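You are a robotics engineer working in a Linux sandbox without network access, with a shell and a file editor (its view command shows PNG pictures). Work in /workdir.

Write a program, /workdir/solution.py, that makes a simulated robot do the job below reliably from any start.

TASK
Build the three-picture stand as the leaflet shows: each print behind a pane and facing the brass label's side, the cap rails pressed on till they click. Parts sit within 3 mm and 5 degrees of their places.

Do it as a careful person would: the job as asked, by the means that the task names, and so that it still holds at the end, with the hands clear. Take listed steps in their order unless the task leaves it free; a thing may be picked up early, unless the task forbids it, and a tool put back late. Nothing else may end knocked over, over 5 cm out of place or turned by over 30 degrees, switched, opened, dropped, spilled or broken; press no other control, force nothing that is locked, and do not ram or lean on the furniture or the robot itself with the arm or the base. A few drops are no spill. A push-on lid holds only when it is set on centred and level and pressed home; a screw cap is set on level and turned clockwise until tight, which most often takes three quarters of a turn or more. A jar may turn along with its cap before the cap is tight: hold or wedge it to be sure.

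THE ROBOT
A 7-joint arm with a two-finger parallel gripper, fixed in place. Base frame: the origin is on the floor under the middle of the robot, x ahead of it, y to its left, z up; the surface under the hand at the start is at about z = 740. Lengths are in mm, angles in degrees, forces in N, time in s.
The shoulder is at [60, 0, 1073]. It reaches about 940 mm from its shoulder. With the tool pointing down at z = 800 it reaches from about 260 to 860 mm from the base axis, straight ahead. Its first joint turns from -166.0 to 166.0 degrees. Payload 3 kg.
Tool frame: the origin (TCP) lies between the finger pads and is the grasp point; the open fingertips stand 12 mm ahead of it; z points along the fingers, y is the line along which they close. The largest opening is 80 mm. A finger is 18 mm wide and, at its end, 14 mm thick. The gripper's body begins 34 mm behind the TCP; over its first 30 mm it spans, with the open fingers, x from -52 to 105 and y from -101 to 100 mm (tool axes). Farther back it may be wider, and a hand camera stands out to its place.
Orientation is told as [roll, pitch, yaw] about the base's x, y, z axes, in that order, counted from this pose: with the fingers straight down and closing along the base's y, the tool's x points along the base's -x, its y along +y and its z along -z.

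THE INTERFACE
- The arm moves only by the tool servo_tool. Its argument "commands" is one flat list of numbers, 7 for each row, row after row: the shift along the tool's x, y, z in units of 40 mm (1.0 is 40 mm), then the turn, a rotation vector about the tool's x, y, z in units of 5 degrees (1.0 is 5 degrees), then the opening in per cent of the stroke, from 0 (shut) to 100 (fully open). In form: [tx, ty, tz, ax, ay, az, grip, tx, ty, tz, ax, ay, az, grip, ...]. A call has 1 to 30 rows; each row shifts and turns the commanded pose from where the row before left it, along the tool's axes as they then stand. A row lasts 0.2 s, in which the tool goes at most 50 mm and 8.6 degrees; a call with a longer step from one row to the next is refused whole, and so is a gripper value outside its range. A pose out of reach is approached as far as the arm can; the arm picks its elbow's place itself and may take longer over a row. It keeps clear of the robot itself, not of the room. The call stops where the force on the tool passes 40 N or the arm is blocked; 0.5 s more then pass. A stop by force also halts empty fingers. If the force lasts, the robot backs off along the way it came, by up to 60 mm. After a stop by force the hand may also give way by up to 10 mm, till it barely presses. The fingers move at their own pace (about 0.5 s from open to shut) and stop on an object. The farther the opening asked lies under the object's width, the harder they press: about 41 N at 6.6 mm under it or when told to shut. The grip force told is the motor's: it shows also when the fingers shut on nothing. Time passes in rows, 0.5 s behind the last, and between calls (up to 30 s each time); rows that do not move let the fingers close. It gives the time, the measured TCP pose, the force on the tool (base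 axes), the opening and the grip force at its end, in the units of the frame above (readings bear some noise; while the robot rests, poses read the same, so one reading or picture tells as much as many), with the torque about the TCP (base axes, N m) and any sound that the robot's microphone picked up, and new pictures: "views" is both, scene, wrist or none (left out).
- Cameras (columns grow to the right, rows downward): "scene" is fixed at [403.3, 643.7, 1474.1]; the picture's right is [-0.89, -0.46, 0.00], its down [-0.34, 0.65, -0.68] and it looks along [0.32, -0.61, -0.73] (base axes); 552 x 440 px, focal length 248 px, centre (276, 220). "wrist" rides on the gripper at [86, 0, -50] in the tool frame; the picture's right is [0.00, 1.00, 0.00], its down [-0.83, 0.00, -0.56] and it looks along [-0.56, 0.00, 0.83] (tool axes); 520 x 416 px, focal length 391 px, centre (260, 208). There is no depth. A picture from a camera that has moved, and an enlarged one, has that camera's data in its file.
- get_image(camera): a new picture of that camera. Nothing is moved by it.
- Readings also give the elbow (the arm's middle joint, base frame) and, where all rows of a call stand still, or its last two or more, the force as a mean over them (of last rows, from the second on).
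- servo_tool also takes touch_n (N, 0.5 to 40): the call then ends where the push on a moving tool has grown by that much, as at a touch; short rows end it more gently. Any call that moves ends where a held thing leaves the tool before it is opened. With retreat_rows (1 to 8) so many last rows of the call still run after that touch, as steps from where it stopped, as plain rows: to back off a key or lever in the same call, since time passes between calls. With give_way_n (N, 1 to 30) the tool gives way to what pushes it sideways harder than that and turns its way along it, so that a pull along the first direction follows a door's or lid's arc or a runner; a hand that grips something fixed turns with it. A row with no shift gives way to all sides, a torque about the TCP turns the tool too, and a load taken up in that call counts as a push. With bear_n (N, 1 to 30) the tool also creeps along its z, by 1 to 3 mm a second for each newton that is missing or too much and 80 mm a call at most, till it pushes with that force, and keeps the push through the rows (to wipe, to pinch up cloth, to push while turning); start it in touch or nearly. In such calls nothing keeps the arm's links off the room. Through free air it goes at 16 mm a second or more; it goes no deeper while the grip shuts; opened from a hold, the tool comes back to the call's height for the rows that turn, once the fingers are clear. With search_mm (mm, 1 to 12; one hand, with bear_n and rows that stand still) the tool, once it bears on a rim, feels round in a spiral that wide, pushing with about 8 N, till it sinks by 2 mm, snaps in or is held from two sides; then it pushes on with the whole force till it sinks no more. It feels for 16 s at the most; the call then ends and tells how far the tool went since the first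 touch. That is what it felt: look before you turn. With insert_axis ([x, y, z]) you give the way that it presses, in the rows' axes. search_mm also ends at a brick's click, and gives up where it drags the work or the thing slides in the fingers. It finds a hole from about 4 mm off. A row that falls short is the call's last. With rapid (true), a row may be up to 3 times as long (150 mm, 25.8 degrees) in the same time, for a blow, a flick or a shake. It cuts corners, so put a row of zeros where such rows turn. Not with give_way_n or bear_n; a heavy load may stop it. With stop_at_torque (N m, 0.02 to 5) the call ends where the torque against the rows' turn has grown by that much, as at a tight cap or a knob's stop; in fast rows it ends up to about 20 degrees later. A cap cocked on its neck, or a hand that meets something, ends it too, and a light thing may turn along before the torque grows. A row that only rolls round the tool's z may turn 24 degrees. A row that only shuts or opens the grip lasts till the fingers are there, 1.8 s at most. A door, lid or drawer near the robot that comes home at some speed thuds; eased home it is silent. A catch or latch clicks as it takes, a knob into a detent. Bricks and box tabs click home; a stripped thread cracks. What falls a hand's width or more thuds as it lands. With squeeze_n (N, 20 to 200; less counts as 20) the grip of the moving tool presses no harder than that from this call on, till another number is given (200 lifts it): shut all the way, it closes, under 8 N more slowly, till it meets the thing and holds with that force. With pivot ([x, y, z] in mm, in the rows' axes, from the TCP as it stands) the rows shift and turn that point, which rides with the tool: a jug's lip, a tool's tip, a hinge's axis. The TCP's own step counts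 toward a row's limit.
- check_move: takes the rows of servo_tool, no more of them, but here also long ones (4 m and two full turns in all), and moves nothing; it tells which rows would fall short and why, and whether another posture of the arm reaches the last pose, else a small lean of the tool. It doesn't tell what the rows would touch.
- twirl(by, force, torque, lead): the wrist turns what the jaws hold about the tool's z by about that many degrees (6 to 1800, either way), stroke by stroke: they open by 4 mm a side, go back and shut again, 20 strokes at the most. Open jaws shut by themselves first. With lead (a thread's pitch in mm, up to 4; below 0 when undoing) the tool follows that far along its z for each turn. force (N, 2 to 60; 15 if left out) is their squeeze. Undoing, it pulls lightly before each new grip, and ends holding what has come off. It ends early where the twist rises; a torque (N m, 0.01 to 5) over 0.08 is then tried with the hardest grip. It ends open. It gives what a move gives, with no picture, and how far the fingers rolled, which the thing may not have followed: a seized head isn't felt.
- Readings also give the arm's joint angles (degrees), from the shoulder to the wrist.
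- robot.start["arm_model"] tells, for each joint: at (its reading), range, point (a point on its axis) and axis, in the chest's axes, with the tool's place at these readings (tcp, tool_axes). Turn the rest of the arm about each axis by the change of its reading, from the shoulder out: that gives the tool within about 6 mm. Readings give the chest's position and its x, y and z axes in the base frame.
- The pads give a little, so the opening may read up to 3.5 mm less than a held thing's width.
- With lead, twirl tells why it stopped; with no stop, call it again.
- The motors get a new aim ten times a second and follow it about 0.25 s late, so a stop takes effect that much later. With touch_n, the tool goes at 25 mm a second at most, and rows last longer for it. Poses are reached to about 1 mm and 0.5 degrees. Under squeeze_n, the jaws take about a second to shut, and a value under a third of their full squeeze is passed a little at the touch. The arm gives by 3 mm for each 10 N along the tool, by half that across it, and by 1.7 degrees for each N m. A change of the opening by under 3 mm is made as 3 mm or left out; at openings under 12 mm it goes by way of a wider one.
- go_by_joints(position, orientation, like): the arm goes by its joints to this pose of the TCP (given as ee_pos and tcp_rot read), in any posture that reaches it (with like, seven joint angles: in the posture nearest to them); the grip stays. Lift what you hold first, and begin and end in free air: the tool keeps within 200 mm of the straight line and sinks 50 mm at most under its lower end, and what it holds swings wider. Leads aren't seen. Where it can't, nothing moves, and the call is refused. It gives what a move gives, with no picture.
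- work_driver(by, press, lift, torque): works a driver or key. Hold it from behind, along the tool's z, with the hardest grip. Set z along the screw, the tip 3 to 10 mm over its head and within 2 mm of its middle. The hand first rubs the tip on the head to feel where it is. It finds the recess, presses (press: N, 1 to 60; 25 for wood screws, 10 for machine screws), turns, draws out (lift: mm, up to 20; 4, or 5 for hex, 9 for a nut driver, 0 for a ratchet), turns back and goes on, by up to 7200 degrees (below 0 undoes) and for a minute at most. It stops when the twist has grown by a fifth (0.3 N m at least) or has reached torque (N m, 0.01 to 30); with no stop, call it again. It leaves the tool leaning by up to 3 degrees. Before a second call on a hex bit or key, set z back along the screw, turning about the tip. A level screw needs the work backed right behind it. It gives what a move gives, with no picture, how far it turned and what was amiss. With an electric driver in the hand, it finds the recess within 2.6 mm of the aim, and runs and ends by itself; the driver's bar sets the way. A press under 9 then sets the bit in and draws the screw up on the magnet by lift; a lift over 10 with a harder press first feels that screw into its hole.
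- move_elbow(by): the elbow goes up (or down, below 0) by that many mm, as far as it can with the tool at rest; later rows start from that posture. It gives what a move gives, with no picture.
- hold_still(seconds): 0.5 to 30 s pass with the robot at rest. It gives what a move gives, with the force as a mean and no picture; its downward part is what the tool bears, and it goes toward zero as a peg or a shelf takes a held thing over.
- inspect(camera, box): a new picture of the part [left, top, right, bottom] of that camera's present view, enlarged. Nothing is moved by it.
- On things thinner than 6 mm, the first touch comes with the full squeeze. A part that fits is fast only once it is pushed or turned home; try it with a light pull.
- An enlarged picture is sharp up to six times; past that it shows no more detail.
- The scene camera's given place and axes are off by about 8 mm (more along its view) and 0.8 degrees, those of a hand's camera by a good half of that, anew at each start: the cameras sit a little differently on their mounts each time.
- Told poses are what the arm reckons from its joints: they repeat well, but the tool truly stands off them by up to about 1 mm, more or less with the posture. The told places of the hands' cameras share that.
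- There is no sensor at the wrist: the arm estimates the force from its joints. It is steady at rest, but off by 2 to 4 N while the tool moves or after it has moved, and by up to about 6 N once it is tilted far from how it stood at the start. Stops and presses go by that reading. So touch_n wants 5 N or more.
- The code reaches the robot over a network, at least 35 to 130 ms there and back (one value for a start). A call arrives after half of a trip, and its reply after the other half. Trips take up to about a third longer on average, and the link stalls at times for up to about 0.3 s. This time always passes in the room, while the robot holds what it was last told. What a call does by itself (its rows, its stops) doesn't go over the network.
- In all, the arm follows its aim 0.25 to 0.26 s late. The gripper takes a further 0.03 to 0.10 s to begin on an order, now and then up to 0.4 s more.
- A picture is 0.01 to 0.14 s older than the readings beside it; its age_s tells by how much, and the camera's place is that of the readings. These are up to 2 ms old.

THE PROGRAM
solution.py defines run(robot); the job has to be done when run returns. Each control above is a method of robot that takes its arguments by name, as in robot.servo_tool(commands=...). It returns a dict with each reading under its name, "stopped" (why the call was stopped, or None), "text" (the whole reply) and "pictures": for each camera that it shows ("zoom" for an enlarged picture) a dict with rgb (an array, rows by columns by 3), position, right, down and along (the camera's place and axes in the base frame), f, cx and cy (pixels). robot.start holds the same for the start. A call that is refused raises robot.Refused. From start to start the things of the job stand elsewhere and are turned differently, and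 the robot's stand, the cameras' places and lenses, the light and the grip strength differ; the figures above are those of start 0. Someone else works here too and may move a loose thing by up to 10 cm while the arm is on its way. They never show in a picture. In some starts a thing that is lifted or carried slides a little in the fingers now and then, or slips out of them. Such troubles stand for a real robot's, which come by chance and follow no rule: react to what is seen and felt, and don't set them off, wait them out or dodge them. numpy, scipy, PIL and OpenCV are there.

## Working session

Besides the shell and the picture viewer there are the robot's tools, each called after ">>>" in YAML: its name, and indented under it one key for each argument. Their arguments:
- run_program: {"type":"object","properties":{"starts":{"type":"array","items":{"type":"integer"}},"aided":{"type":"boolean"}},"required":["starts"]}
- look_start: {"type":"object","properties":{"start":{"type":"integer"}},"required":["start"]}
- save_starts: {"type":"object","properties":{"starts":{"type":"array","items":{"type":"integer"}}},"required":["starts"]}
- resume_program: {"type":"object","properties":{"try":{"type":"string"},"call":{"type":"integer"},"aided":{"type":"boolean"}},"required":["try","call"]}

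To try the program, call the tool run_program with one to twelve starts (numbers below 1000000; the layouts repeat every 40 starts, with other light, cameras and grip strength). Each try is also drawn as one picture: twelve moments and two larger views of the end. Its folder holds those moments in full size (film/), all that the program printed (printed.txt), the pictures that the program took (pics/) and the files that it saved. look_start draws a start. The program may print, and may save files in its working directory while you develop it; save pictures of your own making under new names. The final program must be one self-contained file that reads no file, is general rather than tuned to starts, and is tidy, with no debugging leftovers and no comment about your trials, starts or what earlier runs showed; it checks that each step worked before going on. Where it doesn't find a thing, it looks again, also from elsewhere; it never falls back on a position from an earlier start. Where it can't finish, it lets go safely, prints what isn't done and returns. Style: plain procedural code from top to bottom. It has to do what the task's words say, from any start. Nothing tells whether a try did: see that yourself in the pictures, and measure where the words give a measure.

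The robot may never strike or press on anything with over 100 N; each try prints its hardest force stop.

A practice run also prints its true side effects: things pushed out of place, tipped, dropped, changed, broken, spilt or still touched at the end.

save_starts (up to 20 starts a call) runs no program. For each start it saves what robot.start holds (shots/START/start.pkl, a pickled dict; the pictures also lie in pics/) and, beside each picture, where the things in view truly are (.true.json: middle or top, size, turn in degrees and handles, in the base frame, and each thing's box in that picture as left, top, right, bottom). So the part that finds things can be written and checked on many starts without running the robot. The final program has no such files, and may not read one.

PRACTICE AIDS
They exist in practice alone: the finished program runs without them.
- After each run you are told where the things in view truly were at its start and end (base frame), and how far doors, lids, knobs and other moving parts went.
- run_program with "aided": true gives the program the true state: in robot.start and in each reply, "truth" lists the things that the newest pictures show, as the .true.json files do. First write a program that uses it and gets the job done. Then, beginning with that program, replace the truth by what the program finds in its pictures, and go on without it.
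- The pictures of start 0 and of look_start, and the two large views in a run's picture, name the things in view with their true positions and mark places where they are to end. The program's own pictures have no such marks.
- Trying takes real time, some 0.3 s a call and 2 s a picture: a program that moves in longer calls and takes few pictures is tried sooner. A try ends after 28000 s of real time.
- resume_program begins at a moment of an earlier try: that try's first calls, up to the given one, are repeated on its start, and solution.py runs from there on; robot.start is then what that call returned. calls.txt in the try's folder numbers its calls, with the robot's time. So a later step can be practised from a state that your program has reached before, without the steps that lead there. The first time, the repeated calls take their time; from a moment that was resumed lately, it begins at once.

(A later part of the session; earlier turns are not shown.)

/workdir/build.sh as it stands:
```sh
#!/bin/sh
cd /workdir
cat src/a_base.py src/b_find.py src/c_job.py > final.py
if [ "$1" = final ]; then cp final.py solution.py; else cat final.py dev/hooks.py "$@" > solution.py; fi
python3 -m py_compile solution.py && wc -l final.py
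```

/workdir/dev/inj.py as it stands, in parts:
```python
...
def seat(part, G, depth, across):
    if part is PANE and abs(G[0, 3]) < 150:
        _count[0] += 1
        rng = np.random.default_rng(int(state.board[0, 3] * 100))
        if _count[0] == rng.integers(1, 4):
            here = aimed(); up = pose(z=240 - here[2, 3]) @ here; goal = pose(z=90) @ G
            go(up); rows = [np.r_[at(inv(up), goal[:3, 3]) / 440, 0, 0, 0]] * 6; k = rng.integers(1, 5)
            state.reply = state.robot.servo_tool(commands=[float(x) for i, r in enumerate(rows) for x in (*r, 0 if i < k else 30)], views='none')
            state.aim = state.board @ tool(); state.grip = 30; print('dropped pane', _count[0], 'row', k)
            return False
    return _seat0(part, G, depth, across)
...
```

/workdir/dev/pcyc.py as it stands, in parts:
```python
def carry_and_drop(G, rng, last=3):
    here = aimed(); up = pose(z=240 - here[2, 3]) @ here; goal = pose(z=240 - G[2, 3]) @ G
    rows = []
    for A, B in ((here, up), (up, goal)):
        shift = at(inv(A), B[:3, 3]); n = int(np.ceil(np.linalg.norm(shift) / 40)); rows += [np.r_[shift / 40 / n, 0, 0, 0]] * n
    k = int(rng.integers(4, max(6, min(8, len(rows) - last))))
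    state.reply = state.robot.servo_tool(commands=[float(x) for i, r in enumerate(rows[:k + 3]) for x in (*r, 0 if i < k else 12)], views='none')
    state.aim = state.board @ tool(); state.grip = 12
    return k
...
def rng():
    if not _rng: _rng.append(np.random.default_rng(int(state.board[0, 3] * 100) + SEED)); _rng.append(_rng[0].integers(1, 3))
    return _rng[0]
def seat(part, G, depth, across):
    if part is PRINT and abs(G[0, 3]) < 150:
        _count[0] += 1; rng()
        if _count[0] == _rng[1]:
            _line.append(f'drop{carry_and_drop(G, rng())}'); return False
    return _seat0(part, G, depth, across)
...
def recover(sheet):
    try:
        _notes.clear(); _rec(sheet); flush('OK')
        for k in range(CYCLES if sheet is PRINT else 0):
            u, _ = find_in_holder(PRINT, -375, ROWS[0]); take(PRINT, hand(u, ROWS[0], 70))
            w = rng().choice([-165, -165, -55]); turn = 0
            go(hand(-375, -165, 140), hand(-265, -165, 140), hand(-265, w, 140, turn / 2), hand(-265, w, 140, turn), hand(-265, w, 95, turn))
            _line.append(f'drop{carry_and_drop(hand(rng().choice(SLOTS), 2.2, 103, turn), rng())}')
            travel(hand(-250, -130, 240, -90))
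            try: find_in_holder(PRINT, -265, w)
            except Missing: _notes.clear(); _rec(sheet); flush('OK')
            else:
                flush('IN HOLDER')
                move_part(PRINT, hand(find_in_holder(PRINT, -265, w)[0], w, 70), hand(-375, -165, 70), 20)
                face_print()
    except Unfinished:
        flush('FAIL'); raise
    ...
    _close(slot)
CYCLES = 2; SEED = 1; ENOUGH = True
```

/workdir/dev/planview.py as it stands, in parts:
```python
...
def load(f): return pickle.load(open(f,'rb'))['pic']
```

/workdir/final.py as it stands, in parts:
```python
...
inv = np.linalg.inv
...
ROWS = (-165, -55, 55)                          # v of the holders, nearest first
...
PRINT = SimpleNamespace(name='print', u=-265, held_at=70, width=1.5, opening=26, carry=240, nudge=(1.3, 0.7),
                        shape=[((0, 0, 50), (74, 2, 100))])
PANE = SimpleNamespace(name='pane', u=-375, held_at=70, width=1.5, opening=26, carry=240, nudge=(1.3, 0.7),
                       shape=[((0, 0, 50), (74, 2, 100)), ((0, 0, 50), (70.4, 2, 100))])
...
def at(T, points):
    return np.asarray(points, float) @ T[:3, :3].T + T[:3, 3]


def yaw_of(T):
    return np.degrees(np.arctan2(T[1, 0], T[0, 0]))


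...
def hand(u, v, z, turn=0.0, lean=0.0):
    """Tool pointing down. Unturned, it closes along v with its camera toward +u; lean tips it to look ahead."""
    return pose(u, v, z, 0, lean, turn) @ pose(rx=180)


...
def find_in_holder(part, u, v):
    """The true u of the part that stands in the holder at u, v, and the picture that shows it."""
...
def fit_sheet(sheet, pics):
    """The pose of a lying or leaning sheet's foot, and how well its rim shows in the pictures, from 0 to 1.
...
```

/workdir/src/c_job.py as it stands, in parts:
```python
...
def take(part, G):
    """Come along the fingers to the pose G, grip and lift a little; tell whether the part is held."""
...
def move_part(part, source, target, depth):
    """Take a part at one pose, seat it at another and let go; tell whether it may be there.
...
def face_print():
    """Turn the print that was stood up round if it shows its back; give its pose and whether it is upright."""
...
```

>>> run_program:
  starts: [200,201,202,203,206,210,216,218]
  aided: true

```text
start 200: the program ran to its end; ended at 1408 s after 895 calls; force stops 0; side effects: none; picture: runs/115_start200/film.png
truly, at the start (base frame, mm): grooved gilt frame middle [737.0, -180.0, 808.0], turned -90.0 degrees; red flower print middle [628.0, 350.0, 799.0], turned -90.0 degrees; acrylic pane middle [738.0, 460.0, 799.0], turned -90.0 degrees; grooved gilt frame middle [627.0, -180.0, 808.0], turned -90.0 degrees; blue flower print middle [518.0, 350.0, 799.0], turned -90.0 degrees; acrylic pane middle [628.0, 460.0, 799.0], turned -90.0 degrees; grooved gilt frame middle [517.0, -180.0, 808.0], turned -90.0 degrees; yellow flower print middle [738.0, 350.0, 799.0], turned -90.0 degrees; acrylic pane middle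 [518.0, 460.0, 799.0], turned -90.0 degrees; brass pillar middle [707.0, -290.0, 810.0], turned -90.0 degrees; brass pillar middle [607.0, -290.0, 810.0], turned -90.0 degrees; cap rail middle [528.0, 216.0, 756.0], turned 107.0 degrees; cap rail middle [539.0, 64.0, 756.0], turned 57.0 degrees; cap rail middle [532.0, -58.0, 756.0], turned -38.0 degrees
truly, at the end (base frame, mm): grooved gilt frame middle [682.0, 187.0, 824.0], turned -90.0 degrees; red flower print middle [684.0, 188.0, 832.0], turned -90.0 degrees; acrylic pane middle [738.0, 460.0, 799.0], turned -90.0 degrees; grooved gilt frame middle [682.0, 85.0, 824.0], turned -90.0 degrees; blue flower print middle [647.0, 272.0, 778.0], turned -148.0 degrees; acrylic pane middle [679.0, -18.0, 832.0], turned -90.0 degrees; grooved gilt frame middle [682.0, -17.0, 824.0], turned -90.0 degrees; yellow flower print middle [684.0, -18.0, 832.0], turned -90.0 degrees; acrylic pane middle [679.0, 188.0, 832.0], turned -90.0 degrees; cap rail middle [528.0, 216.0, 756.0], turned 107.0 degrees; cap rail middle [539.0, 64.0, 756.0], turned 57.0 degrees; cap rail middle [532.0, -58.0, 756.0], turned -38.0 degrees; mantel job board middle [627.0, 85.0, 754.0], turned -90.0 degrees; walnut plinth middle [682.0, 85.0, 764.0], turned -90.0 degrees
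OK drop4 at[-267 -225    1][-0.  -1.  -0.2] g(74,-10,1,G) take0/80.0 at[-267 -225    0][-0.  -1.  -0.2] g(66,0,1,p) take0/80.0 at[-267 -225    0][-0.  -1.  -0.2] g(74,-10,-1,G) take0/80.0 at[-267 -225    0][-0.  -1.  -0.2] g(62,10,1,p) take0/80.0 at[-267 -225    0][-0.  -1.  -0.2] g(66,0,-1,p) take0/80.0 at[-267 -225    1][-0.  -1.  -0.2] g(64,-20,1,p) take1/73.1 laid at[-320 -164   21][ 1. -0.  0.] g(80,20,-1,G) take1/73.1 up1 take1/73.4 round1 faced0 take1/73.4 laid at[-320 -166   22][ 1. -0. -0.] g(80,20,-1,G) take1/73.1 up1 faced1 | oor 0 nudges 0
OK drop4 at[-265 -225    1][ 0.  -1.  -0.2] g(74,-10,1,G) take0/79.5 at[-265 -224    0][ 0.  -1.  -0.2] g(66,0,1,p) take0/79.5 at[-265 -225    0][ 0.  -1.  -0.2] g(74,-10,-1,G) take0/79.5 at[-265 -225    0][ 0.  -1.  -0.2] g(62,10,1,p) take0/79.5 at[-265 -225    1][ 0.  -1.  -0.2] g(66,0,-1,p) take0/79.5 at[-265 -225    1][ 0.  -1.  -0.2] g(62,-20,1,p) take1/73.1 laid at[-320 -166   21][-1. -0.  0.] g(80,30,1,G) take1/73.4 up1 take1/73.4 round1 faced1 | oor 0 nudges 2
IN HOLDER drop5 | oor 0 nudges 0
FAIL  | oor 0 nudges 0
OK at[-203  -90   14][0.  1.  0.2] g(60,0,1,p) take1/73.1 laid at[-320 -165   21][-1. -0.  0.] g(80,30,1,G) take1/73.1 up1 faced1 | oor 0 nudges 0
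FAIL drop6 at[-186  -35   29][0.7 0.6 0.4] NOGRIP | oor 0 nudges 0
Stopped: the fingers find no room beside the fallen sheet. Not done: prints and panes, cap rails, pillars.
J [ -57  -15  -61   66  -90   -2 -149] [115  62  66 157  47  87 106]

start 201: the program ran to its end; ended at 624 s after 404 calls; force stops 0; side effects: none; picture: runs/115_start201/film.png
truly, at the start (base frame, mm): grooved gilt frame middle [719.0, 394.0, 808.0], turned -45.0 degrees; red flower print middle [268.0, 692.0, 799.0], turned -45.0 degrees; acrylic pane middle [268.0, 847.0, 799.0], turned -45.0 degrees; grooved gilt frame middle [641.0, 316.0, 808.0], turned -45.0 degrees; blue flower print middle [190.0, 614.0, 799.0], turned -45.0 degrees; acrylic pane middle [190.0, 770.0, 799.0], turned -45.0 degrees; grooved gilt frame middle [564.0, 238.0, 808.0], turned -45.0 degrees; yellow flower print middle [345.0, 770.0, 799.0], turned -45.0 degrees; acrylic pane middle [112.0, 692.0, 799.0], turned -45.0 degrees; brass pillar middle [776.0, 295.0, 810.0], turned -45.0 degrees; brass pillar middle [705.0, 224.0, 810.0], turned -45.0 degrees; cap rail middle [302.0, 528.0, 756.0], turned -41.0 degrees; cap rail middle [402.0, 408.0, 756.0], turned -141.0 degrees; cap rail middle [479.0, 351.0, 756.0], turned -43.0 degrees; mantel job board middle [454.0, 503.0, 754.0], turned -45.0 degrees; walnut plinth middle [493.0, 542.0, 764.0], turned -45.0 degrees
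truly, at the end (base frame, mm): grooved gilt frame middle [421.0, 614.0, 824.0], turned -45.0 degrees; red flower print middle [284.0, 760.0, 750.0], turned 44.0 degrees; acrylic pane middle [268.0, 847.0, 799.0], turned -45.0 degrees; grooved gilt frame middle [493.0, 542.0, 824.0], turned -45.0 degrees; blue flower print middle [494.0, 544.0, 832.0], turned -45.0 degrees; acrylic pane middle [564.0, 469.0, 832.0], turned -45.0 degrees; grooved gilt frame middle [565.0, 470.0, 824.0], turned -45.0 degrees; yellow flower print middle [567.0, 471.0, 832.0], turned -45.0 degrees; acrylic pane middle [492.0, 541.0, 832.0], turned -45.0 degrees; brass pillar middle [776.0, 295.0, 810.0], turned -45.0 degrees; cap rail middle [302.0, 528.0, 756.0], turned -41.0 degrees; cap rail middle [402.0, 408.0, 756.0], turned -141.0 degrees; cap rail middle [479.0, 351.0, 756.0], turned -43.0 degrees; mantel job board middle [454.0, 503.0, 754.0], turned -45.0 degrees; walnut plinth middle [493.0, 542.0, 764.0], turned -45.0 degrees
OK drop4 at[-266 -106   22][-0. -1.  0.] g(80,30,1,G) take1/73.3 up1 take1/73.3 round1 faced1 | oor 0 nudges 2
IN HOLDER drop5 | oor 0 nudges 0
IN HOLDER faced1 drop7 | oor 0 nudges 0
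FAIL faced1 at[-302    6    2][-1.  0.  0.] NOGRIP | oor 0 nudges 0
Stopped: the fingers find no room beside the fallen sheet. Not done: prints and panes, cap rails, pillars.
J [  21   -4  -33   47  -89   11 -126] [119  72  41 146  24  76 106]

start 202: the program ran to its end; ended at 333 s after 212 calls; force stops 0; side effects: none; picture: runs/115_start202/film.png
truly, at the start (base frame, mm): grooved gilt frame middle [613.0, 288.0, 808.0], turned -45.0 degrees; red flower print middle [161.0, 586.0, 799.0], turned -45.0 degrees; acrylic pane middle [161.0, 741.0, 799.0], turned -45.0 degrees; grooved gilt frame middle [535.0, 210.0, 808.0], turned -45.0 degrees; blue flower print middle [84.0, 508.0, 799.0], turned -45.0 degrees; acrylic pane middle [84.0, 664.0, 799.0], turned -45.0 degrees; grooved gilt frame middle [457.0, 132.0, 808.0], turned -45.0 degrees; yellow flower print middle [239.0, 664.0, 799.0], turned -45.0 degrees; acrylic pane middle [6.0, 586.0, 799.0], turned -45.0 degrees; brass pillar middle [670.0, 189.0, 810.0], turned -45.0 degrees; brass pillar middle [599.0, 118.0, 810.0], turned -45.0 degrees; cap rail middle [176.0, 428.0, 756.0], turned -161.0 degrees; cap rail middle [284.0, 334.0, 756.0], turned -48.0 degrees; cap rail middle [386.0, 225.0, 756.0], turned 102.0 degrees; walnut plinth middle [387.0, 436.0, 764.0], turned -45.0 degrees; mantel job board middle [348.0, 397.0, 754.0], turned -45.0 degrees
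truly, at the end (base frame, mm): grooved gilt frame middle [315.0, 509.0, 824.0], turned -45.0 degrees; red flower print middle [231.0, 599.0, 761.0], turned -43.0 degrees; acrylic pane middle [161.0, 741.0, 799.0], turned -45.0 degrees; grooved gilt frame middle [387.0, 437.0, 824.0], turned -45.0 degrees; blue flower print middle [389.0, 438.0, 832.0], turned -45.0 degrees; acrylic pane middle [458.0, 362.0, 832.0], turned -45.0 degrees; grooved gilt frame middle [459.0, 364.0, 824.0], turned -45.0 degrees; yellow flower print middle [461.0, 366.0, 832.0], turned -45.0 degrees; acrylic pane middle [385.0, 435.0, 832.0], turned -45.0 degrees; cap rail middle [176.0, 428.0, 756.0], turned -161.0 degrees; cap rail middle [284.0, 334.0, 756.0], turned -48.0 degrees; cap rail middle [386.0, 225.0, 756.0], turned 102.0 degrees; mantel job board middle [348.0, 397.0, 754.0], turned -45.0 degrees; walnut plinth middle [387.0, 436.0, 764.0], turned -45.0 degrees; leaflet middle [576.0, 582.0, 873.0], turned -42.0 degrees
FAIL drop5 at[-226    5   13][-0.   1.   0.2] NOGRIP | oor 0 nudges 0
Stopped: the fingers find no room beside the fallen sheet. Not done: prints and panes, cap rails, pillars.
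J [ -38  -28   -2   91  -55   20 -109] [ 56  60  87 168  21  65 108]

start 203: the program ran to its end; ended at 622 s after 409 calls; force stops 0; side effects: none; picture: runs/115_start203/film.png
truly, at the start (base frame, mm): grooved gilt frame middle [578.0, 323.0, 808.0], turned -45.0 degrees; red flower print middle [126.0, 621.0, 799.0], turned -45.0 degrees; acrylic pane middle [126.0, 777.0, 799.0], turned -45.0 degrees; grooved gilt frame middle [500.0, 245.0, 808.0], turned -45.0 degrees; blue flower print middle [48.0, 543.0, 799.0], turned -45.0 degrees; acrylic pane middle [48.0, 699.0, 799.0], turned -45.0 degrees; grooved gilt frame middle [422.0, 168.0, 808.0], turned -45.0 degrees; yellow flower print middle [204.0, 699.0, 799.0], turned -45.0 degrees; acrylic pane middle [-29.0, 621.0, 799.0], turned -45.0 degrees; brass pillar middle [634.0, 224.0, 810.0], turned -45.0 degrees; brass pillar middle [564.0, 153.0, 810.0], turned -45.0 degrees; cap rail middle [161.0, 457.0, 756.0], turned -41.0 degrees; cap rail middle [258.0, 359.0, 756.0], turned 133.0 degrees; cap rail middle [337.0, 281.0, 756.0], turned -43.0 degrees; walnut plinth middle [351.0, 472.0, 764.0], turned -45.0 degrees; mantel job board middle [313.0, 433.0, 754.0], turned -45.0 degrees
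truly, at the end (base frame, mm): grooved gilt frame middle [287.0, 551.0, 824.0], turned -46.0 degrees; red flower print middle [289.0, 553.0, 832.0], turned -46.0 degrees; acrylic pane middle [138.0, 788.0, 799.0], turned -46.0 degrees; grooved gilt frame middle [358.0, 478.0, 824.0], turned -46.0 degrees; blue flower print middle [182.0, 590.0, 768.0], turned -46.0 degrees; acrylic pane middle [427.0, 403.0, 832.0], turned -46.0 degrees; grooved gilt frame middle [429.0, 405.0, 824.0], turned -46.0 degrees; yellow flower print middle [431.0, 407.0, 832.0], turned -46.0 degrees; acrylic pane middle [286.0, 550.0, 832.0], turned -46.0 degrees; brass pillar middle [636.0, 226.0, 810.0], turned -46.0 degrees; brass pillar middle [565.0, 157.0, 810.0], turned -46.0 degrees; cap rail middle [167.0, 468.0, 756.0], turned -42.0 degrees; cap rail middle [263.0, 367.0, 756.0], turned 132.0 degrees; cap rail middle [341.0, 288.0, 756.0], turned -44.0 degrees; mantel job board middle [319.0, 440.0, 754.0], turned -46.0 degrees; walnut plinth middle [358.0, 478.0, 764.0], turned -46.0 degrees
OK drop5 at[-215  -98   12][-0.2  0.9  0.2] g(76,10,1,G) take1/73.1 up1 faced1 | oor 0 nudges 0
OK drop4 at[-280 -101   21][-0.3  0.9  0. ] g(56,0,1,p) take1/73.1 laid at[-319 -165   21][-1. -0. -0.] g(80,30,1,G) take1/73.2 up1 faced1 | oor 0 nudges 2
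FAIL drop6 at[-212  -38   16][ 0.9 -0.1  0.5] g(26,0,-1,p) take0/80.0 at[-215  -22   14][ 0.9 -0.   0.5] NOGRIP | oor 0 nudges 0
Stopped: the fingers find no room beside the fallen sheet. Not done: prints and panes, cap rails, pillars.
J [ -28  -34  -33   83  -74   19 -111] [136  57  81 173   8  77 119]

start 206: the program ran to its end; ended at 368 s after 221 calls; force stops 0; side effects: none; picture: runs/115_start206/film.png
truly, at the start (base frame, mm): grooved gilt frame middle [380.0, 637.0, 808.0], turned 0.0 degrees; red flower print middle [-150.0, 528.0, 799.0], turned 0.0 degrees; acrylic pane middle [-260.0, 638.0, 799.0], turned 0.0 degrees; grooved gilt frame middle [380.0, 527.0, 808.0], turned 0.0 degrees; blue flower print middle [-150.0, 418.0, 799.0], turned 0.0 degrees; acrylic pane middle [-260.0, 528.0, 799.0], turned 0.0 degrees; grooved gilt frame middle [380.0, 417.0, 808.0], turned 0.0 degrees; yellow flower print middle [-150.0, 638.0, 799.0], turned 0.0 degrees; acrylic pane middle [-260.0, 418.0, 799.0], turned 0.0 degrees; brass pillar middle [490.0, 607.0, 810.0], turned 0.0 degrees; brass pillar middle [490.0, 507.0, 810.0], turned 0.0 degrees; cap rail middle [-10.0, 437.0, 756.0], turned 4.0 degrees; cap rail middle [104.0, 450.0, 756.0], turned -178.0 degrees; cap rail middle [240.0, 437.0, 756.0], turned 2.0 degrees
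truly, at the end (base frame, mm): grooved gilt frame middle [13.0, 582.0, 824.0], turned 0.0 degrees; red flower print middle [13.0, 584.0, 832.0], turned 0.0 degrees; acrylic pane middle [-260.0, 638.0, 799.0], turned 0.0 degrees; grooved gilt frame middle [115.0, 582.0, 824.0], turned 0.0 degrees; blue flower print middle [113.0, 428.0, 762.0], turned 2.0 degrees; acrylic pane middle [217.0, 580.0, 832.0], turned 0.0 degrees; grooved gilt frame middle [217.0, 582.0, 824.0], turned 0.0 degrees; yellow flower print middle [217.0, 585.0, 832.0], turned 0.0 degrees; acrylic pane middle [14.0, 580.0, 832.0], turned 0.0 degrees; brass pillar middle [490.0, 607.0, 810.0], turned 0.0 degrees; brass pillar middle [490.0, 507.0, 810.0], turned 0.0 degrees; cap rail middle [-10.0, 436.0, 756.0], turned 5.0 degrees; cap rail middle [104.0, 450.0, 756.0], turned -178.0 degrees; cap rail middle [240.0, 437.0, 756.0], turned 2.0 degrees; mantel job board middle [115.0, 527.0, 754.0], turned 0.0 degrees; walnut plinth middle [115.0, 582.0, 764.0], turned 0.0 degrees
FAIL drop5 at[-213  -99   12][-0.2  1.   0.2] g(74,20,1,G) take1/73.3 | t350 sheet seat False oor 1 nudges 0
Stopped: the fallen sheet does not go into the holder. Not done: prints and panes, cap rails, pillars.
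J [ -20  -15    6   91 -130   27 -122] [ 76  82 138 167  14  96 107]

start 210: the program ran to its end; ended at 329 s after 208 calls; force stops 0; side effects: none; picture: runs/115_start210/film.png
truly, at the start (base frame, mm): grooved gilt frame middle [613.0, 358.0, 808.0], turned -45.0 degrees; red flower print middle [161.0, 656.0, 799.0], turned -45.0 degrees; acrylic pane middle [161.0, 812.0, 799.0], turned -45.0 degrees; grooved gilt frame middle [535.0, 281.0, 808.0], turned -45.0 degrees; blue flower print middle [84.0, 579.0, 799.0], turned -45.0 degrees; acrylic pane middle [84.0, 734.0, 799.0], turned -45.0 degrees; grooved gilt frame middle [458.0, 203.0, 808.0], turned -45.0 degrees; yellow flower print middle [239.0, 734.0, 799.0], turned -45.0 degrees; acrylic pane middle [6.0, 656.0, 799.0], turned -45.0 degrees; brass pillar middle [670.0, 260.0, 810.0], turned -45.0 degrees; brass pillar middle [599.0, 189.0, 810.0], turned -45.0 degrees; cap rail middle [196.0, 493.0, 756.0], turned -41.0 degrees; cap rail middle [284.0, 404.0, 756.0], turned -48.0 degrees; cap rail middle [361.0, 322.0, 756.0], turned 15.0 degrees; mantel job board middle [348.0, 468.0, 754.0], turned -45.0 degrees; walnut plinth middle [387.0, 507.0, 764.0], turned -45.0 degrees
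truly, at the end (base frame, mm): grooved gilt frame middle [315.0, 580.0, 824.0], turned -45.0 degrees; red flower print middle [174.0, 726.0, 750.0], turned 41.0 degrees; acrylic pane middle [161.0, 812.0, 799.0], turned -45.0 degrees; grooved gilt frame middle [387.0, 507.0, 824.0], turned -45.0 degrees; blue flower print middle [389.0, 508.0, 832.0], turned -45.0 degrees; acrylic pane middle [457.0, 434.0, 832.0], turned -45.0 degrees; grooved gilt frame middle [459.0, 435.0, 824.0], turned -45.0 degrees; yellow flower print middle [460.0, 437.0, 832.0], turned -45.0 degrees; acrylic pane middle [386.0, 505.0, 832.0], turned -45.0 degrees; brass pillar middle [670.0, 260.0, 810.0], turned -45.0 degrees; brass pillar middle [599.0, 189.0, 810.0], turned -45.0 degrees; cap rail middle [196.0, 493.0, 756.0], turned -41.0 degrees; cap rail middle [284.0, 404.0, 756.0], turned -48.0 degrees; cap rail middle [361.0, 322.0, 756.0], turned 15.0 degrees; mantel job board middle [348.0, 468.0, 754.0], turned -45.0 degrees; walnut plinth middle [387.0, 507.0, 764.0], turned -45.0 degrees
FAIL drop5 at[-305    4    2][-1.   0.1  0. ] NOGRIP | oor 0 nudges 0
Stopped: the fingers find no room beside the fallen sheet. Not done: prints and panes, cap rails, pillars.
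J [  10  -25  -20   69  -40   22 -112] [ 83  60  51 165  11  66 107]

start 216: the program ran to its end; ended at 519 s after 319 calls; force stops 0; side effects: none; picture: runs/115_start216/film.png
truly, at the start (base frame, mm): grooved gilt frame middle [637.0, -180.0, 808.0], turned -90.0 degrees; red flower print middle [528.0, 350.0, 799.0], turned -90.0 degrees; acrylic pane middle [638.0, 460.0, 799.0], turned -90.0 degrees; grooved gilt frame middle [527.0, -180.0, 808.0], turned -90.0 degrees; blue flower print middle [418.0, 350.0, 799.0], turned -90.0 degrees; acrylic pane middle [528.0, 460.0, 799.0], turned -90.0 degrees; grooved gilt frame middle [417.0, -180.0, 808.0], turned -90.0 degrees; yellow flower print middle [638.0, 350.0, 799.0], turned -90.0 degrees; acrylic pane middle [418.0, 460.0, 799.0], turned -90.0 degrees; brass pillar middle [607.0, -290.0, 810.0], turned -90.0 degrees; brass pillar middle [507.0, -290.0, 810.0], turned -90.0 degrees; cap rail middle [434.0, 218.0, 756.0], turned 87.0 degrees; cap rail middle [437.0, 85.0, 756.0], turned -93.0 degrees; cap rail middle [437.0, -40.0, 756.0], turned -88.0 degrees; mantel job board middle [527.0, 85.0, 754.0], turned -90.0 degrees; walnut plinth middle [582.0, 85.0, 764.0], turned -90.0 degrees
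truly, at the end (base frame, mm): grooved gilt frame middle [582.0, 187.0, 824.0], turned -90.0 degrees; red flower print middle [584.0, 187.0, 832.0], turned -90.0 degrees; acrylic pane middle [638.0, 460.0, 799.0], turned -90.0 degrees; grooved gilt frame middle [582.0, 86.0, 824.0], turned -90.0 degrees; blue flower print middle [592.0, 374.0, 760.0], turned -6.0 degrees; acrylic pane middle [580.0, -16.0, 832.0], turned -90.0 degrees; grooved gilt frame middle [582.0, -16.0, 824.0], turned -90.0 degrees; yellow flower print middle [585.0, -17.0, 832.0], turned -90.0 degrees; acrylic pane middle [579.0, 187.0, 832.0], turned -90.0 degrees; brass pillar middle [607.0, -290.0, 810.0], turned -90.0 degrees; brass pillar middle [507.0, -290.0, 810.0], turned -90.0 degrees; cap rail middle [434.0, 218.0, 756.0], turned 87.0 degrees; cap rail middle [437.0, 85.0, 756.0], turned -93.0 degrees; cap rail middle [437.0, -40.0, 756.0], turned -88.0 degrees; mantel job board middle [527.0, 85.0, 754.0], turned -90.0 degrees; walnut plinth middle [582.0, 85.0, 764.0], turned -90.0 degrees
OK drop6 at[-186  -70   19][0.  0.9 0.4] g(38,0,1,p) take1/72.8 laid at[-319 -165   22][-1. -0.  0.] g(80,30,1,G) take1/73.4 up1 faced1 | oor 0 nudges 0
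IN HOLDER drop5 | oor 0 nudges 0
FAIL  | oor 0 nudges 0
FAIL at[-288   11   12][-1.   0.1  0. ] NOGRIP | oor 0 nudges 0
Stopped: the fingers find no room beside the fallen sheet. Not done: prints and panes, cap rails, pillars.
J [-134  -54  -26   95  -45   -7 -120] [ 29  53 162 171  42  69 102]

start 218: the program ran to its end; ended at 352 s after 218 calls; force stops 0; side effects: none; picture: runs/115_start218/film.png
truly, at the start (base frame, mm): grooved gilt frame middle [330.0, 687.0, 808.0], turned 0.0 degrees; red flower print middle [-200.0, 578.0, 799.0], turned 0.0 degrees; acrylic pane middle [-310.0, 688.0, 799.0], turned 0.0 degrees; grooved gilt frame middle [330.0, 577.0, 808.0], turned 0.0 degrees; blue flower print middle [-200.0, 468.0, 799.0], turned 0.0 degrees; acrylic pane middle [-310.0, 578.0, 799.0], turned 0.0 degrees; grooved gilt frame middle [330.0, 467.0, 808.0], turned 0.0 degrees; yellow flower print middle [-200.0, 688.0, 799.0], turned 0.0 degrees; acrylic pane middle [-310.0, 468.0, 799.0], turned 0.0 degrees; brass pillar middle [440.0, 657.0, 810.0], turned 0.0 degrees; brass pillar middle [440.0, 557.0, 810.0], turned 0.0 degrees; cap rail middle [-60.0, 487.0, 756.0], turned 4.0 degrees; cap rail middle [95.0, 492.0, 756.0], turned 108.0 degrees; cap rail middle [190.0, 487.0, 756.0], turned 2.0 degrees; walnut plinth middle [65.0, 632.0, 764.0], turned 0.0 degrees; mantel job board middle [65.0, 577.0, 754.0], turned 0.0 degrees
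truly, at the end (base frame, mm): grooved gilt frame middle [-37.0, 632.0, 824.0], turned 0.0 degrees; red flower print middle [-219.0, 639.0, 750.0], turned 87.0 degrees; acrylic pane middle [-310.0, 688.0, 799.0], turned 0.0 degrees; grooved gilt frame middle [65.0, 632.0, 824.0], turned 0.0 degrees; blue flower print middle [66.0, 635.0, 832.0], turned 0.0 degrees; acrylic pane middle [167.0, 630.0, 832.0], turned 0.0 degrees; grooved gilt frame middle [167.0, 632.0, 824.0], turned 0.0 degrees; yellow flower print middle [167.0, 635.0, 832.0], turned 0.0 degrees; acrylic pane middle [66.0, 630.0, 832.0], turned -1.0 degrees; brass pillar middle [440.0, 657.0, 810.0], turned 0.0 degrees; brass pillar middle [440.0, 557.0, 810.0], turned 0.0 degrees; cap rail middle [-60.0, 487.0, 756.0], turned 4.0 degrees; cap rail middle [95.0, 492.0, 756.0], turned 108.0 degrees; cap rail middle [190.0, 487.0, 756.0], turned 2.0 degrees; mantel job board middle [65.0, 577.0, 754.0], turned 0.0 degrees; walnut plinth middle [65.0, 632.0, 764.0], turned 0.0 degrees
FAIL drop5 at[-284    6    2][-1.  0.  0.] NOGRIP | oor 0 nudges 0
Stopped: the fingers find no room beside the fallen sheet. Not done: prints and panes, cap rails, pillars.
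J [  23   -9  -25   79  -71   25 -117] [141  65 101 147  11  80  96]
```

```bash
cd /workdir && tail -12 runs/115_start206/log.txt | cut -c1-230; python3 -c "
import numpy as np
np.set_printoptions(suppress=True, linewidth=200, precision=0)
J=np.load('runs/115_start206/joints.npy')
for r in J[(J[:,0]>322)&(J[:,0]<356)]: print(r)
"; tail -14 runs/115_start203/log.txt | cut -c1-230; python3 - <<'EOF'
import pickle, glob, numpy as np, cv2
fs = sorted(glob.glob('/workdir/runs/115_start203/d*.pkl'))
for f in fs[-40:]:
    d = pickle.load(open(f,'rb')); T = d['truth']; T = T['things'] if isinstance(T, dict) else T
    print(f[-14:-10], [t['centre'] for t in T or [] if 'plinth' in t['name']], end=' ')
ims = [pickle.load(open(f,'rb'))['pic']['rgb'] for f in (fs[-9], fs[-7], fs[-3])]
cv2.imwrite('/tmp/a.png', np.hstack(ims)[..., ::-1])
EOF
```

```text
[284 #177]    lower pane [102.   -2.9 151.   -0.    0.    0. ] 49.00 -> -2.59 tool [101.9  -2.6 148.4   0.2   0.2   0. ] F [-0.2 -0.2 -1.9] w 1.5
[284 #177]    seat pane [102.   -2.2 151.   -0.    0.    0. ] 45.00 2 -> True 
[291 #182]    in_groove 102.00 -2.20 -> True 
[291 #182]    slide_in_sheet pane -375 -55 102 -> 102 
[306 #192]    flower pic [-202.4 -146.3    1.3  -77.3   -2.    11.8] -> (blue, True) 
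[318 #201]    flower pic [-202.3 -146.5    0.7  -77.1   -1.    12.1] -> (blue, True) 
[318 #201]   ## at[-213  -99   12][-0.2  1.   0.2]
[318 #202]   ## g(74,20,1,G)
[331 #209]    take fallen [-217.9  -75.5   22.2    1.1   -7.1  -78. ] -> True tool [-217.5  -75.6   47.3    1.    -6.9  -77.9] F [ 1.5 -0.3 -1.7] w 73.3
[331 #209]   ## take1/73.3
[348 #216]       !! ['out of reach, approached as far as the arm can: row 5 (row 5: the arm would meet the robot']
[350 #216]    seat fallen [-375.  -168.9   77.8   -0.    41.   -90. ] 20 5 -> False 
[323.  54.  42.  54. 121. -47.  50.  37.]
[326.  58.  46.  49. 121. -52.  46.  39.]
[326.  58.  47.  49. 120. -52.  46.  39.]
[327.  58.  46.  49. 120. -52.  46.  39.]
[328.  58.  46.  49. 120. -52.  46.  39.]
[330.  58.  46.  49. 120. -52.  46.  39.]
[331.  55.  44.  52. 122. -50.  48.  38.]
[334.  36.  41.  89. 126. -47.  62. -30.]
[336.  43.  14.  76. 128. -18.  50. -50.]
[ 342.   49.   79.   81.  135. -127.   81.  100.]
[ 347.   49.   79.   79.  140. -130.   83.  107.]
[ 348.   49.   79.   79.  138. -129.   81.  104.]
[ 350.   44.   76.   99.  140. -113.   89.   97.]
[353.  -9.  78. 108. 139. -69.  93.  42.]
[530 #350]       !! ['heard: thud']
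[540 #355]    match_edges [-265. -165.    0.    0.    0.    0.] -> ([-280.  -165.     0.     0.     0.     2.2], 0.19) d050 truth blue flower print [-201.4  -50.8   19.5   -4.    88. ]
[542 #358]    match_edges [-265. -165.    0.    0.    0.    0.] -> ([-255.9 -163.2    0.     0.     0.    -0.9], 0.23) d051 truth blue flower print [-201.4  -50.8   19.5   -4.    88. ]
[545 #361]    match_edges [-265. -165.    0.    0.    0.    0.] -> ([-234.  -161.3    0.     0.     0.     3.6], 0.11) d052 truth cap rail [-125.  -145.6    6.5    4.     0. ]
[557 #371]    flower pic [-198.6   -1.8   23.6   87.5   28.6  175.6] -> (blue, False) 
[570 #380]    flower pic [-256.1  -34.8   -7.9  -62.1    1.2  -93. ] -> (blue, True) 
[570 #380]   ## at[-212  -38   16][ 0.9 -0.1  0.5]
[570 #381]   ## g(26,0,-1,p)
[586 #387]    take fallen [-238.4  -36.2   14.     1.4  -27.9   -3.6] -> False tool [-259.4  -36.6   53.5    1.5  -28.    -3.6] F [ 0.4 -0.1 -0.6] w 80.0
[586 #387]   ## take0/80.0
[602 #399]    flower pic [-257.6  -22.1  -10.4  -60.8   -1.3  -90.4] -> (blue, True) 
[615 #408]    flower pic [-258.5  -22.4  -10.2  -61.4   -0.6  -90.3] -> (blue, True) 
[615 #408]   ## at[-215  -22   14][ 0.9 -0.   0.5]
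[615 #408]   ## NOGRIP
d025 [[351.0, 472.0, 764.0]] d026 [] d027 [[351.0, 472.0, 764.0]] d028 [[351.0, 472.0, 764.0]] d029 [[351.0, 472.0, 764.0]] d030 [[351.0, 472.0, 764.0]] d031 [] d032 [] d033 [[351.0, 472.0, 764.0]] d034 [[351.0, 472.0, 764.0]] d035 [] d036 [[351.0, 472.0, 764.0]] d037 [] d038 [[351.0, 472.0, 764.0]] d039 [[351.0, 472.0, 764.0]] d040 [[351.0, 472.0, 764.0]] d041 [[351.0, 472.0, 764.0]] d042 [[351.0, 472.0, 764.0]] d043 [] d044 [[351.0, 472.0, 764.0]] d045 [[351.0, 472.0, 764.0]] d046 [[351.0, 472.0, 764.0]] d047 [[351.0, 472.0, 764.0]] d048 [] d049 [] d050 [[351.0, 472.0, 764.0]] d051 [[351.0, 472.0, 764.0]] d052 [] d053 [[351.0, 472.0, 764.0]] d054 [] d055 [[351.0, 472.0, 764.0]] d056 [[351.0, 472.0, 764.0]] d057 [[351.0, 472.0, 764.0]] d058 [[351.0, 472.0, 764.0]] d059 [[358.0, 478.0, 764.0]] d060 [] d061 [[358.0, 478.0, 764.0]] d062 [[358.0, 478.0, 764.0]] d063 [[358.0, 478.0, 764.0]] d064 [[358.0, 478.0, 764.0]] 
```

View /tmp/a.png

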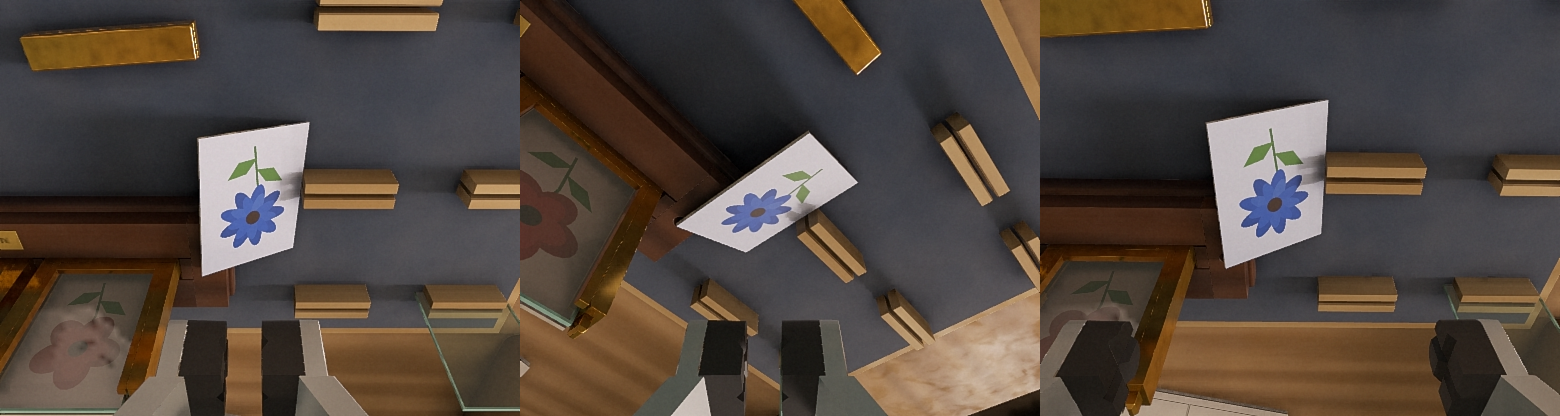

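```bash
cd /workdir && cat dev/fp.py | head -60; sed -n '/^def fit_sheet/,/^def view_sheet/p' src/b_find.py; cat dev/cyc.py; nproc
```

```text
import sys, glob, pickle
sys.path.insert(0, '/workdir')
from final import *
from multiprocessing import Pool
np.set_printoptions(suppress=True, precision=0, linewidth=200)
def things(d):
    T = d['truth']['things'] if isinstance(d['truth'], dict) else d['truth']
    B = d['board']
    return [(t['name'], np.r_[at(inv(B), t['centre']), (t['yaw']-yaw_of(B)+135) % 180-135, t.get('tilt', 0)]) for t in T or [] if 'centre' in t and 'yaw' in t]
def job(fs):
    D = [pickle.load(open(f, 'rb')) for f in fs]
    T, s = fit_pane([d['pic'] for d in D])
    L = [x for n, x in things(D[0]) if 'pane' in n and x[4] > 30]
    m = at(T, [0, 0, 50]); ok = bool(L) and np.linalg.norm(L[0][:3] - m) < 4
    return fs[0], ok, round(s, 2), m, round(np.degrees(np.arccos(T[2, 2]))), L[:1], round(D[0]['pic']['pose'][2, 3])
jobs = []
for run in sys.argv[1:]:
    fs = sorted(glob.glob(f'runs/{run}*/d0*.pkl')); Y = [yaw_of(pickle.load(open(f, 'rb'))['tool']) for f in fs]
    jobs += [fs[i:i+3] for i in range(len(fs) - 2) if abs(Y[i] + 90) < 3 and abs(Y[i+1] + 140) < 3 and abs(Y[i+2] + 40) < 3][:14]
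with Pool(4) as p:
    for r in p.map(job, jobs): print(*r)
def fit_sheet(sheet, pics):
    """The pose of a lying or leaning sheet's foot, and how well its rim shows in the pictures, from 0 to 1.

    Random poses whose rim meets a line's pixel are sifted and scattered, ever more finely.
    """
    random, count = np.random.default_rng(0), 30000
    images = [paper_lines(pic) if sheet is PRINT else mint_lines(pic) for pic in pics]
    rim = SHEET_RIM if sheet is PRINT else 0.98 * SHEET_RIM
    odds = np.float64(images[0]).ravel() ** 4 + 1e-9
    spots = np.unravel_index(random.choice(odds.size, count, p=odds / odds.sum()), images[0].shape)
    lines = rays(pics[0], np.transpose(spots[::-1]))
    eye = pics[0]['pose'][:3, 3]
    turns = Rotation.from_euler('xyz', random.normal((90, 0, 0), (25, 8, 500), (count, 3)), degrees=True)
    places = eye + lines * (random.uniform(0, 50, (count, 1)) - eye[2]) / lines[:, 2:]
    places -= turns.apply(random.choice(rim, count))
    for spread in np.geomspace(6, 0.15, 24):
        rims = places[:, None] + rim @ turns.inv().as_matrix()
        blur = max(0.8, 0.8 * spread)
        seen = [sample(np.minimum(ndimage.gaussian_filter(image, blur) * blur / 0.8, 1), pixels(pic, rims))
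                for pic, image in zip(pics, images)]
        sides = np.nan_to_num(seen).reshape(len(pics), -1, 3, 10).mean(3)
        scores = np.sqrt(sides).mean((0, 2)) ** 2 * (abs(rims[..., 1:] - (-115, 25)) < (245, 42)).all((1, 2))
        best = np.repeat(np.argsort(-scores)[:300], 30)
        steps = random.normal(0, spread, (len(best), 6)) * np.tile(np.linspace(0, 1, 30), 300)[:, None]
        places, turns = places[best] + steps[:, :3], turns[best] * Rotation.from_rotvec(steps[:, 3:], degrees=True)
    T = pose(*places[0], *turns[0].as_euler('xyz', degrees=True))
    T = T @ pose(rz=180 * (T[2, 1] > 0)) @ pose(0, 0.8, -50)
    if sheet is PRINT:
        # A print that lies on its face has most likely toppled toward the robot.
        colour, upright = flower(pics[0], T)
        if not (upright if colour else T[1, 2] < 0):
            T = T @ pose(z=100, ry=180)
    return T, scores.max()


def view_sheet(sheet, u, v, z, distance):

def brief():
    N = [n for n, m in zip(_notes, _notes[1:] + ['']) if not m.startswith('fit') or not n.startswith('fit')]
    out = []
    for n in N:
        if n.startswith('fit'): out.append(n[4:n.index('[array') if '[array' in n else None].replace('  ', ' '))
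        elif n.startswith('grip'): out.append(n[:n.index(')') + 1])
        elif n.startswith('take'): out.append(n[:10])
        elif n.startswith('pivoted'): out.append('piv ' + n[n.index('pane [') + 26:])
        elif n.startswith('lowered'): out.append(n[:12])
        elif ' lower ' in n: out.append(n.split()[-1])
        else: out.append(n[:70])
    print('   ', ' | '.join(out)[:900]); _notes.clear()
def run(robot):
    v, slot, rng = begin(robot)
    try:
        for k in range(CYCLES):
            if k:
                u, _ = find_in_holder(PANE, ROWS[0]); take(PANE, hand(u, ROWS[0], 70))
            w = rng.choice([-165, -110, -55, -20]); s = rng.choice(SLOTS)
            go(hand(-375, -165, 140), hand(-375, w, 140), hand(-375, w, 110))
            drop_on_way(s, rng, 0.35)
            _notes.clear()
            travel(viewing(-375, -165, 60, 250, -90, 10)); P = nearest()
            if P is not None and abs(P[1] + 165) < 6 and P[4] < 8: print('IN HOLDER'); continue
            recover_pane(); print('RECOVERED'); brief()
        _notes.clear(); slide_in_sheet(PANE, ROWS[0], slot)
    except Unfinished as e: print('FAILED', e); brief()
    withdraw(); _notes.clear()
CYCLES = 6
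2
```

```bash
cd /workdir && cp final.py /tmp/old_fit.py && python3 - <<'EOF'
b = open('src/b_find.py').read()
x = '''        scores = np.sqrt(sides).mean((0, 2)) ** 2 * (abs(rims[..., 1:] - (-115, 25)) < (245, 42)).all((1, 2))
'''
assert x in b
b = b.replace(x, '''        floor = np.where((abs(rims[..., :2] - (0, -55)) < (430, 165)).all(2), -3, -12) - spread
        possible = (rims[..., 2] > floor) & (rims[..., 2] < 67) & (abs(rims[..., 1] + 115) < 245)
        scores = np.sqrt(sides).mean((0, 2)) ** 2 * possible.all(1)
''')
open('src/b_find.py', 'w').write(b)
open('dev/fp2.py', 'w').write('''import sys, glob, pickle
sys.path[:0] = ['/workdir', '/tmp']
import final as N, old_fit as O
from final import *
from multiprocessing import Pool
np.set_printoptions(suppress=True, precision=0, linewidth=200)
def things(d):
    T = d['truth']['things'] if isinstance(d['truth'], dict) else d['truth']
    B = d['board']
    return [(t['name'], np.r_[at(inv(B), t['centre']), (t['yaw']-yaw_of(B)+135) % 180-135, t.get('tilt', 0)]) for t in T or [] if 'centre' in t and 'yaw' in t]
def job(fs):
    D = [pickle.load(open(f, 'rb')) for f in fs]
    L = [(n, x) for n, x in things(D[0]) if ('pane' in n or 'print' in n) and x[4] > 30]
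    if not L or D[0]['pic']['pose'][2, 3] > 260: return None
    n, x = L[0]; out = []
    for M in (O, N):
        T, s = M.fit_sheet(M.PANE if 'pane' in n else M.PRINT, [d['pic'] for d in D])
        out += [round(float(np.linalg.norm(x[:3] - at(T, [0, 0, 50]))), 1), round(float(s), 2)]
    return fs[0][5:], n[-5:], x, *out
jobs = []; seen = set()
for run in sys.argv[1:]:
    for r in sorted(glob.glob(f'runs/{run}*')):
        fs = sorted(glob.glob(f'{r}/d[0-9]*.pkl')); D = [pickle.load(open(f, 'rb')) for f in fs]; Y = [yaw_of(d['tool']) for d in D]
        for i in range(len(fs) - 2):
            if abs(Y[i] + 90) < 3 and abs(Y[i+1] + 140) < 3 and abs(Y[i+2] + 40) < 3 and D[i]['truth'] and D[i]['pic']['pose'][2, 3] < 260:
                L = [x for n, x in things(D[i]) if ('pane' in n or 'print' in n) and x[4] > 30]
                key = L and tuple(np.round(L[0][:2] / 8))
                if L and key not in seen: seen.add(key); jobs.append(fs[i:i+3])
print(len(jobs))
with Pool(2) as p:
    R = [r for r in p.map(job, jobs) if r]
for r in R:
    if max(r[3], r[5]) > 2.2 or min(r[4], r[6]) < 0.55: print(*r)
print('median err', np.median([r[3] for r in R]), np.median([r[5] for r in R]), 'n', len(R))
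''')
EOF
./build.sh final && time timeout 560 python3 dev/fp2.py 115 113 099 098 096 095 090
```

```text
1063 final.py
37
115_start203/d056_sheet.pkl print [-201.  -51.   19.   -4.   88.] 17.4 0.66 17.2 0.65
115_start203/d062_sheet.pkl print [-204.  -36.   18.   -1.   90.] 18.1 0.66 17.7 0.59
098_start148/d036_x.pkl  pane [-432.  -20.   11.  -89.  100.] 2.3 0.94 2.3 0.94
090_start140/d021_x.pkl  pane [-510. -209.   -8.  -90.   90.] 539.6 0.01 526.1 0.01
median err 0.9 0.9 n 37
real	1m6.637s
user	1m59.929s
sys	0m2.207s
```

```bash
cd /workdir && python3 - <<'EOF'
b = open('src/b_find.py').read()
x = '''        scores = np.sqrt(sides).mean((0, 2)) ** 2 * (abs(rims[..., 1:] - (-115, 25)) < (245, 42)).all((1, 2))
'''
y = b[b.index('        floor = np.where((abs(rims'):b.index('        best = np.repeat(np.argsort(-scores)')]
b = b.replace(y, x).replace('(25, 8, 500)', '(22, 18, 500)').replace('default_rng(0), 30000', 'default_rng(0), 32000')
b = b.replace('default_rng(0), 32000', 'default_rng(0), 30000')
open('src/b_find.py', 'w').write(b)
EOF
sed -i "s/^print('median err'/print('scores', sorted(r[6] for r in R if r[5] < 3))\nprint('median err'/" dev/fp2.py; ./build.sh final && time timeout 560 python3 dev/fp2.py 115 113 109 099 098 096 095 090 087 085
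```

```text
1061 final.py
52
115_start203/d056_sheet.pkl print [-201.  -51.   19.   -4.   88.] 17.4 0.66 1.6 0.86
115_start203/d062_sheet.pkl print [-204.  -36.   18.   -1.   90.] 18.1 0.66 1.1 0.87
109_start206/d048_sheet.pkl print [-100.  -90.   23.    3.  117.] 232.7 0.88 233.5 0.84
098_start148/d036_x.pkl  pane [-432.  -20.   11.  -89.  100.] 2.3 0.94 2.3 0.94
090_start140/d021_x.pkl  pane [-510. -209.   -8.  -90.   90.] 539.6 0.01 477.0 0.01
scores [0.74, 0.76, 0.76, 0.78, 0.78, 0.8, 0.81, 0.82, 0.82, 0.83, 0.83, 0.84, 0.84, 0.84, 0.84, 0.84, 0.85, 0.85, 0.86, 0.86, 0.86, 0.86, 0.86, 0.87, 0.87, 0.87, 0.87, 0.87, 0.87, 0.87, 0.87, 0.88, 0.88, 0.88, 0.89, 0.89, 0.89, 0.89, 0.9, 0.9, 0.91, 0.91, 0.93, 0.94, 0.94, 0.94, 0.94, 0.94, 0.96, 0.96]
median err 0.9 0.9 n 52
real	1m27.876s
user	2m37.365s
sys	0m3.661s
```

```bash
cd /workdir && python3 - <<'EOF'
p = open('dev/pcyc.py').read()
p = p.replace("if part is PRINT and abs(G[0, 3]) < 150", "if part is PANE and abs(G[0, 3]) < 150")
p = p.replace("_rng[0].integers(1, 3)", "_rng[0].integers(1, 4)")
p = p.replace("int(rng.integers(4, max(6, min(8, len(rows) - last))))", "int(rng.integers(4, max(6, min(10, len(rows) - last))))")
p = p.replace("CYCLES if sheet is PRINT else 0", "CYCLES")
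p = p.replace("find_in_holder(PRINT, -375, ROWS[0]); take(PRINT,", "find_in_holder(PANE, -375, ROWS[0]); take(PANE,")
p = p.replace("hand(-265, -165, 140), hand(-265, w, 140, turn / 2), hand(-265, w, 140, turn), hand(-265, w, 95, turn))", "hand(-375, w, 140), hand(-375, w, 95))")
p = p.replace("try: find_in_holder(PRINT, -265, w)", "try: find_in_holder(PANE, -375, w)")
p = p.replace("""                move_part(PRINT, hand(find_in_holder(PRINT, -265, w)[0], w, 70), hand(-375, -165, 70), 20)
                face_print()
""", """                if w != -165: move_part(PANE, hand(find_in_holder(PANE, -375, w)[0], w, 70), hand(-375, -165, 70), 20)
""")
p = p.replace("SEED = 1", "SEED = 2")
open('dev/ncyc.py', 'w').write(p)
EOF
./build.sh dev/ncyc.py
```

```text
1061 final.py
```

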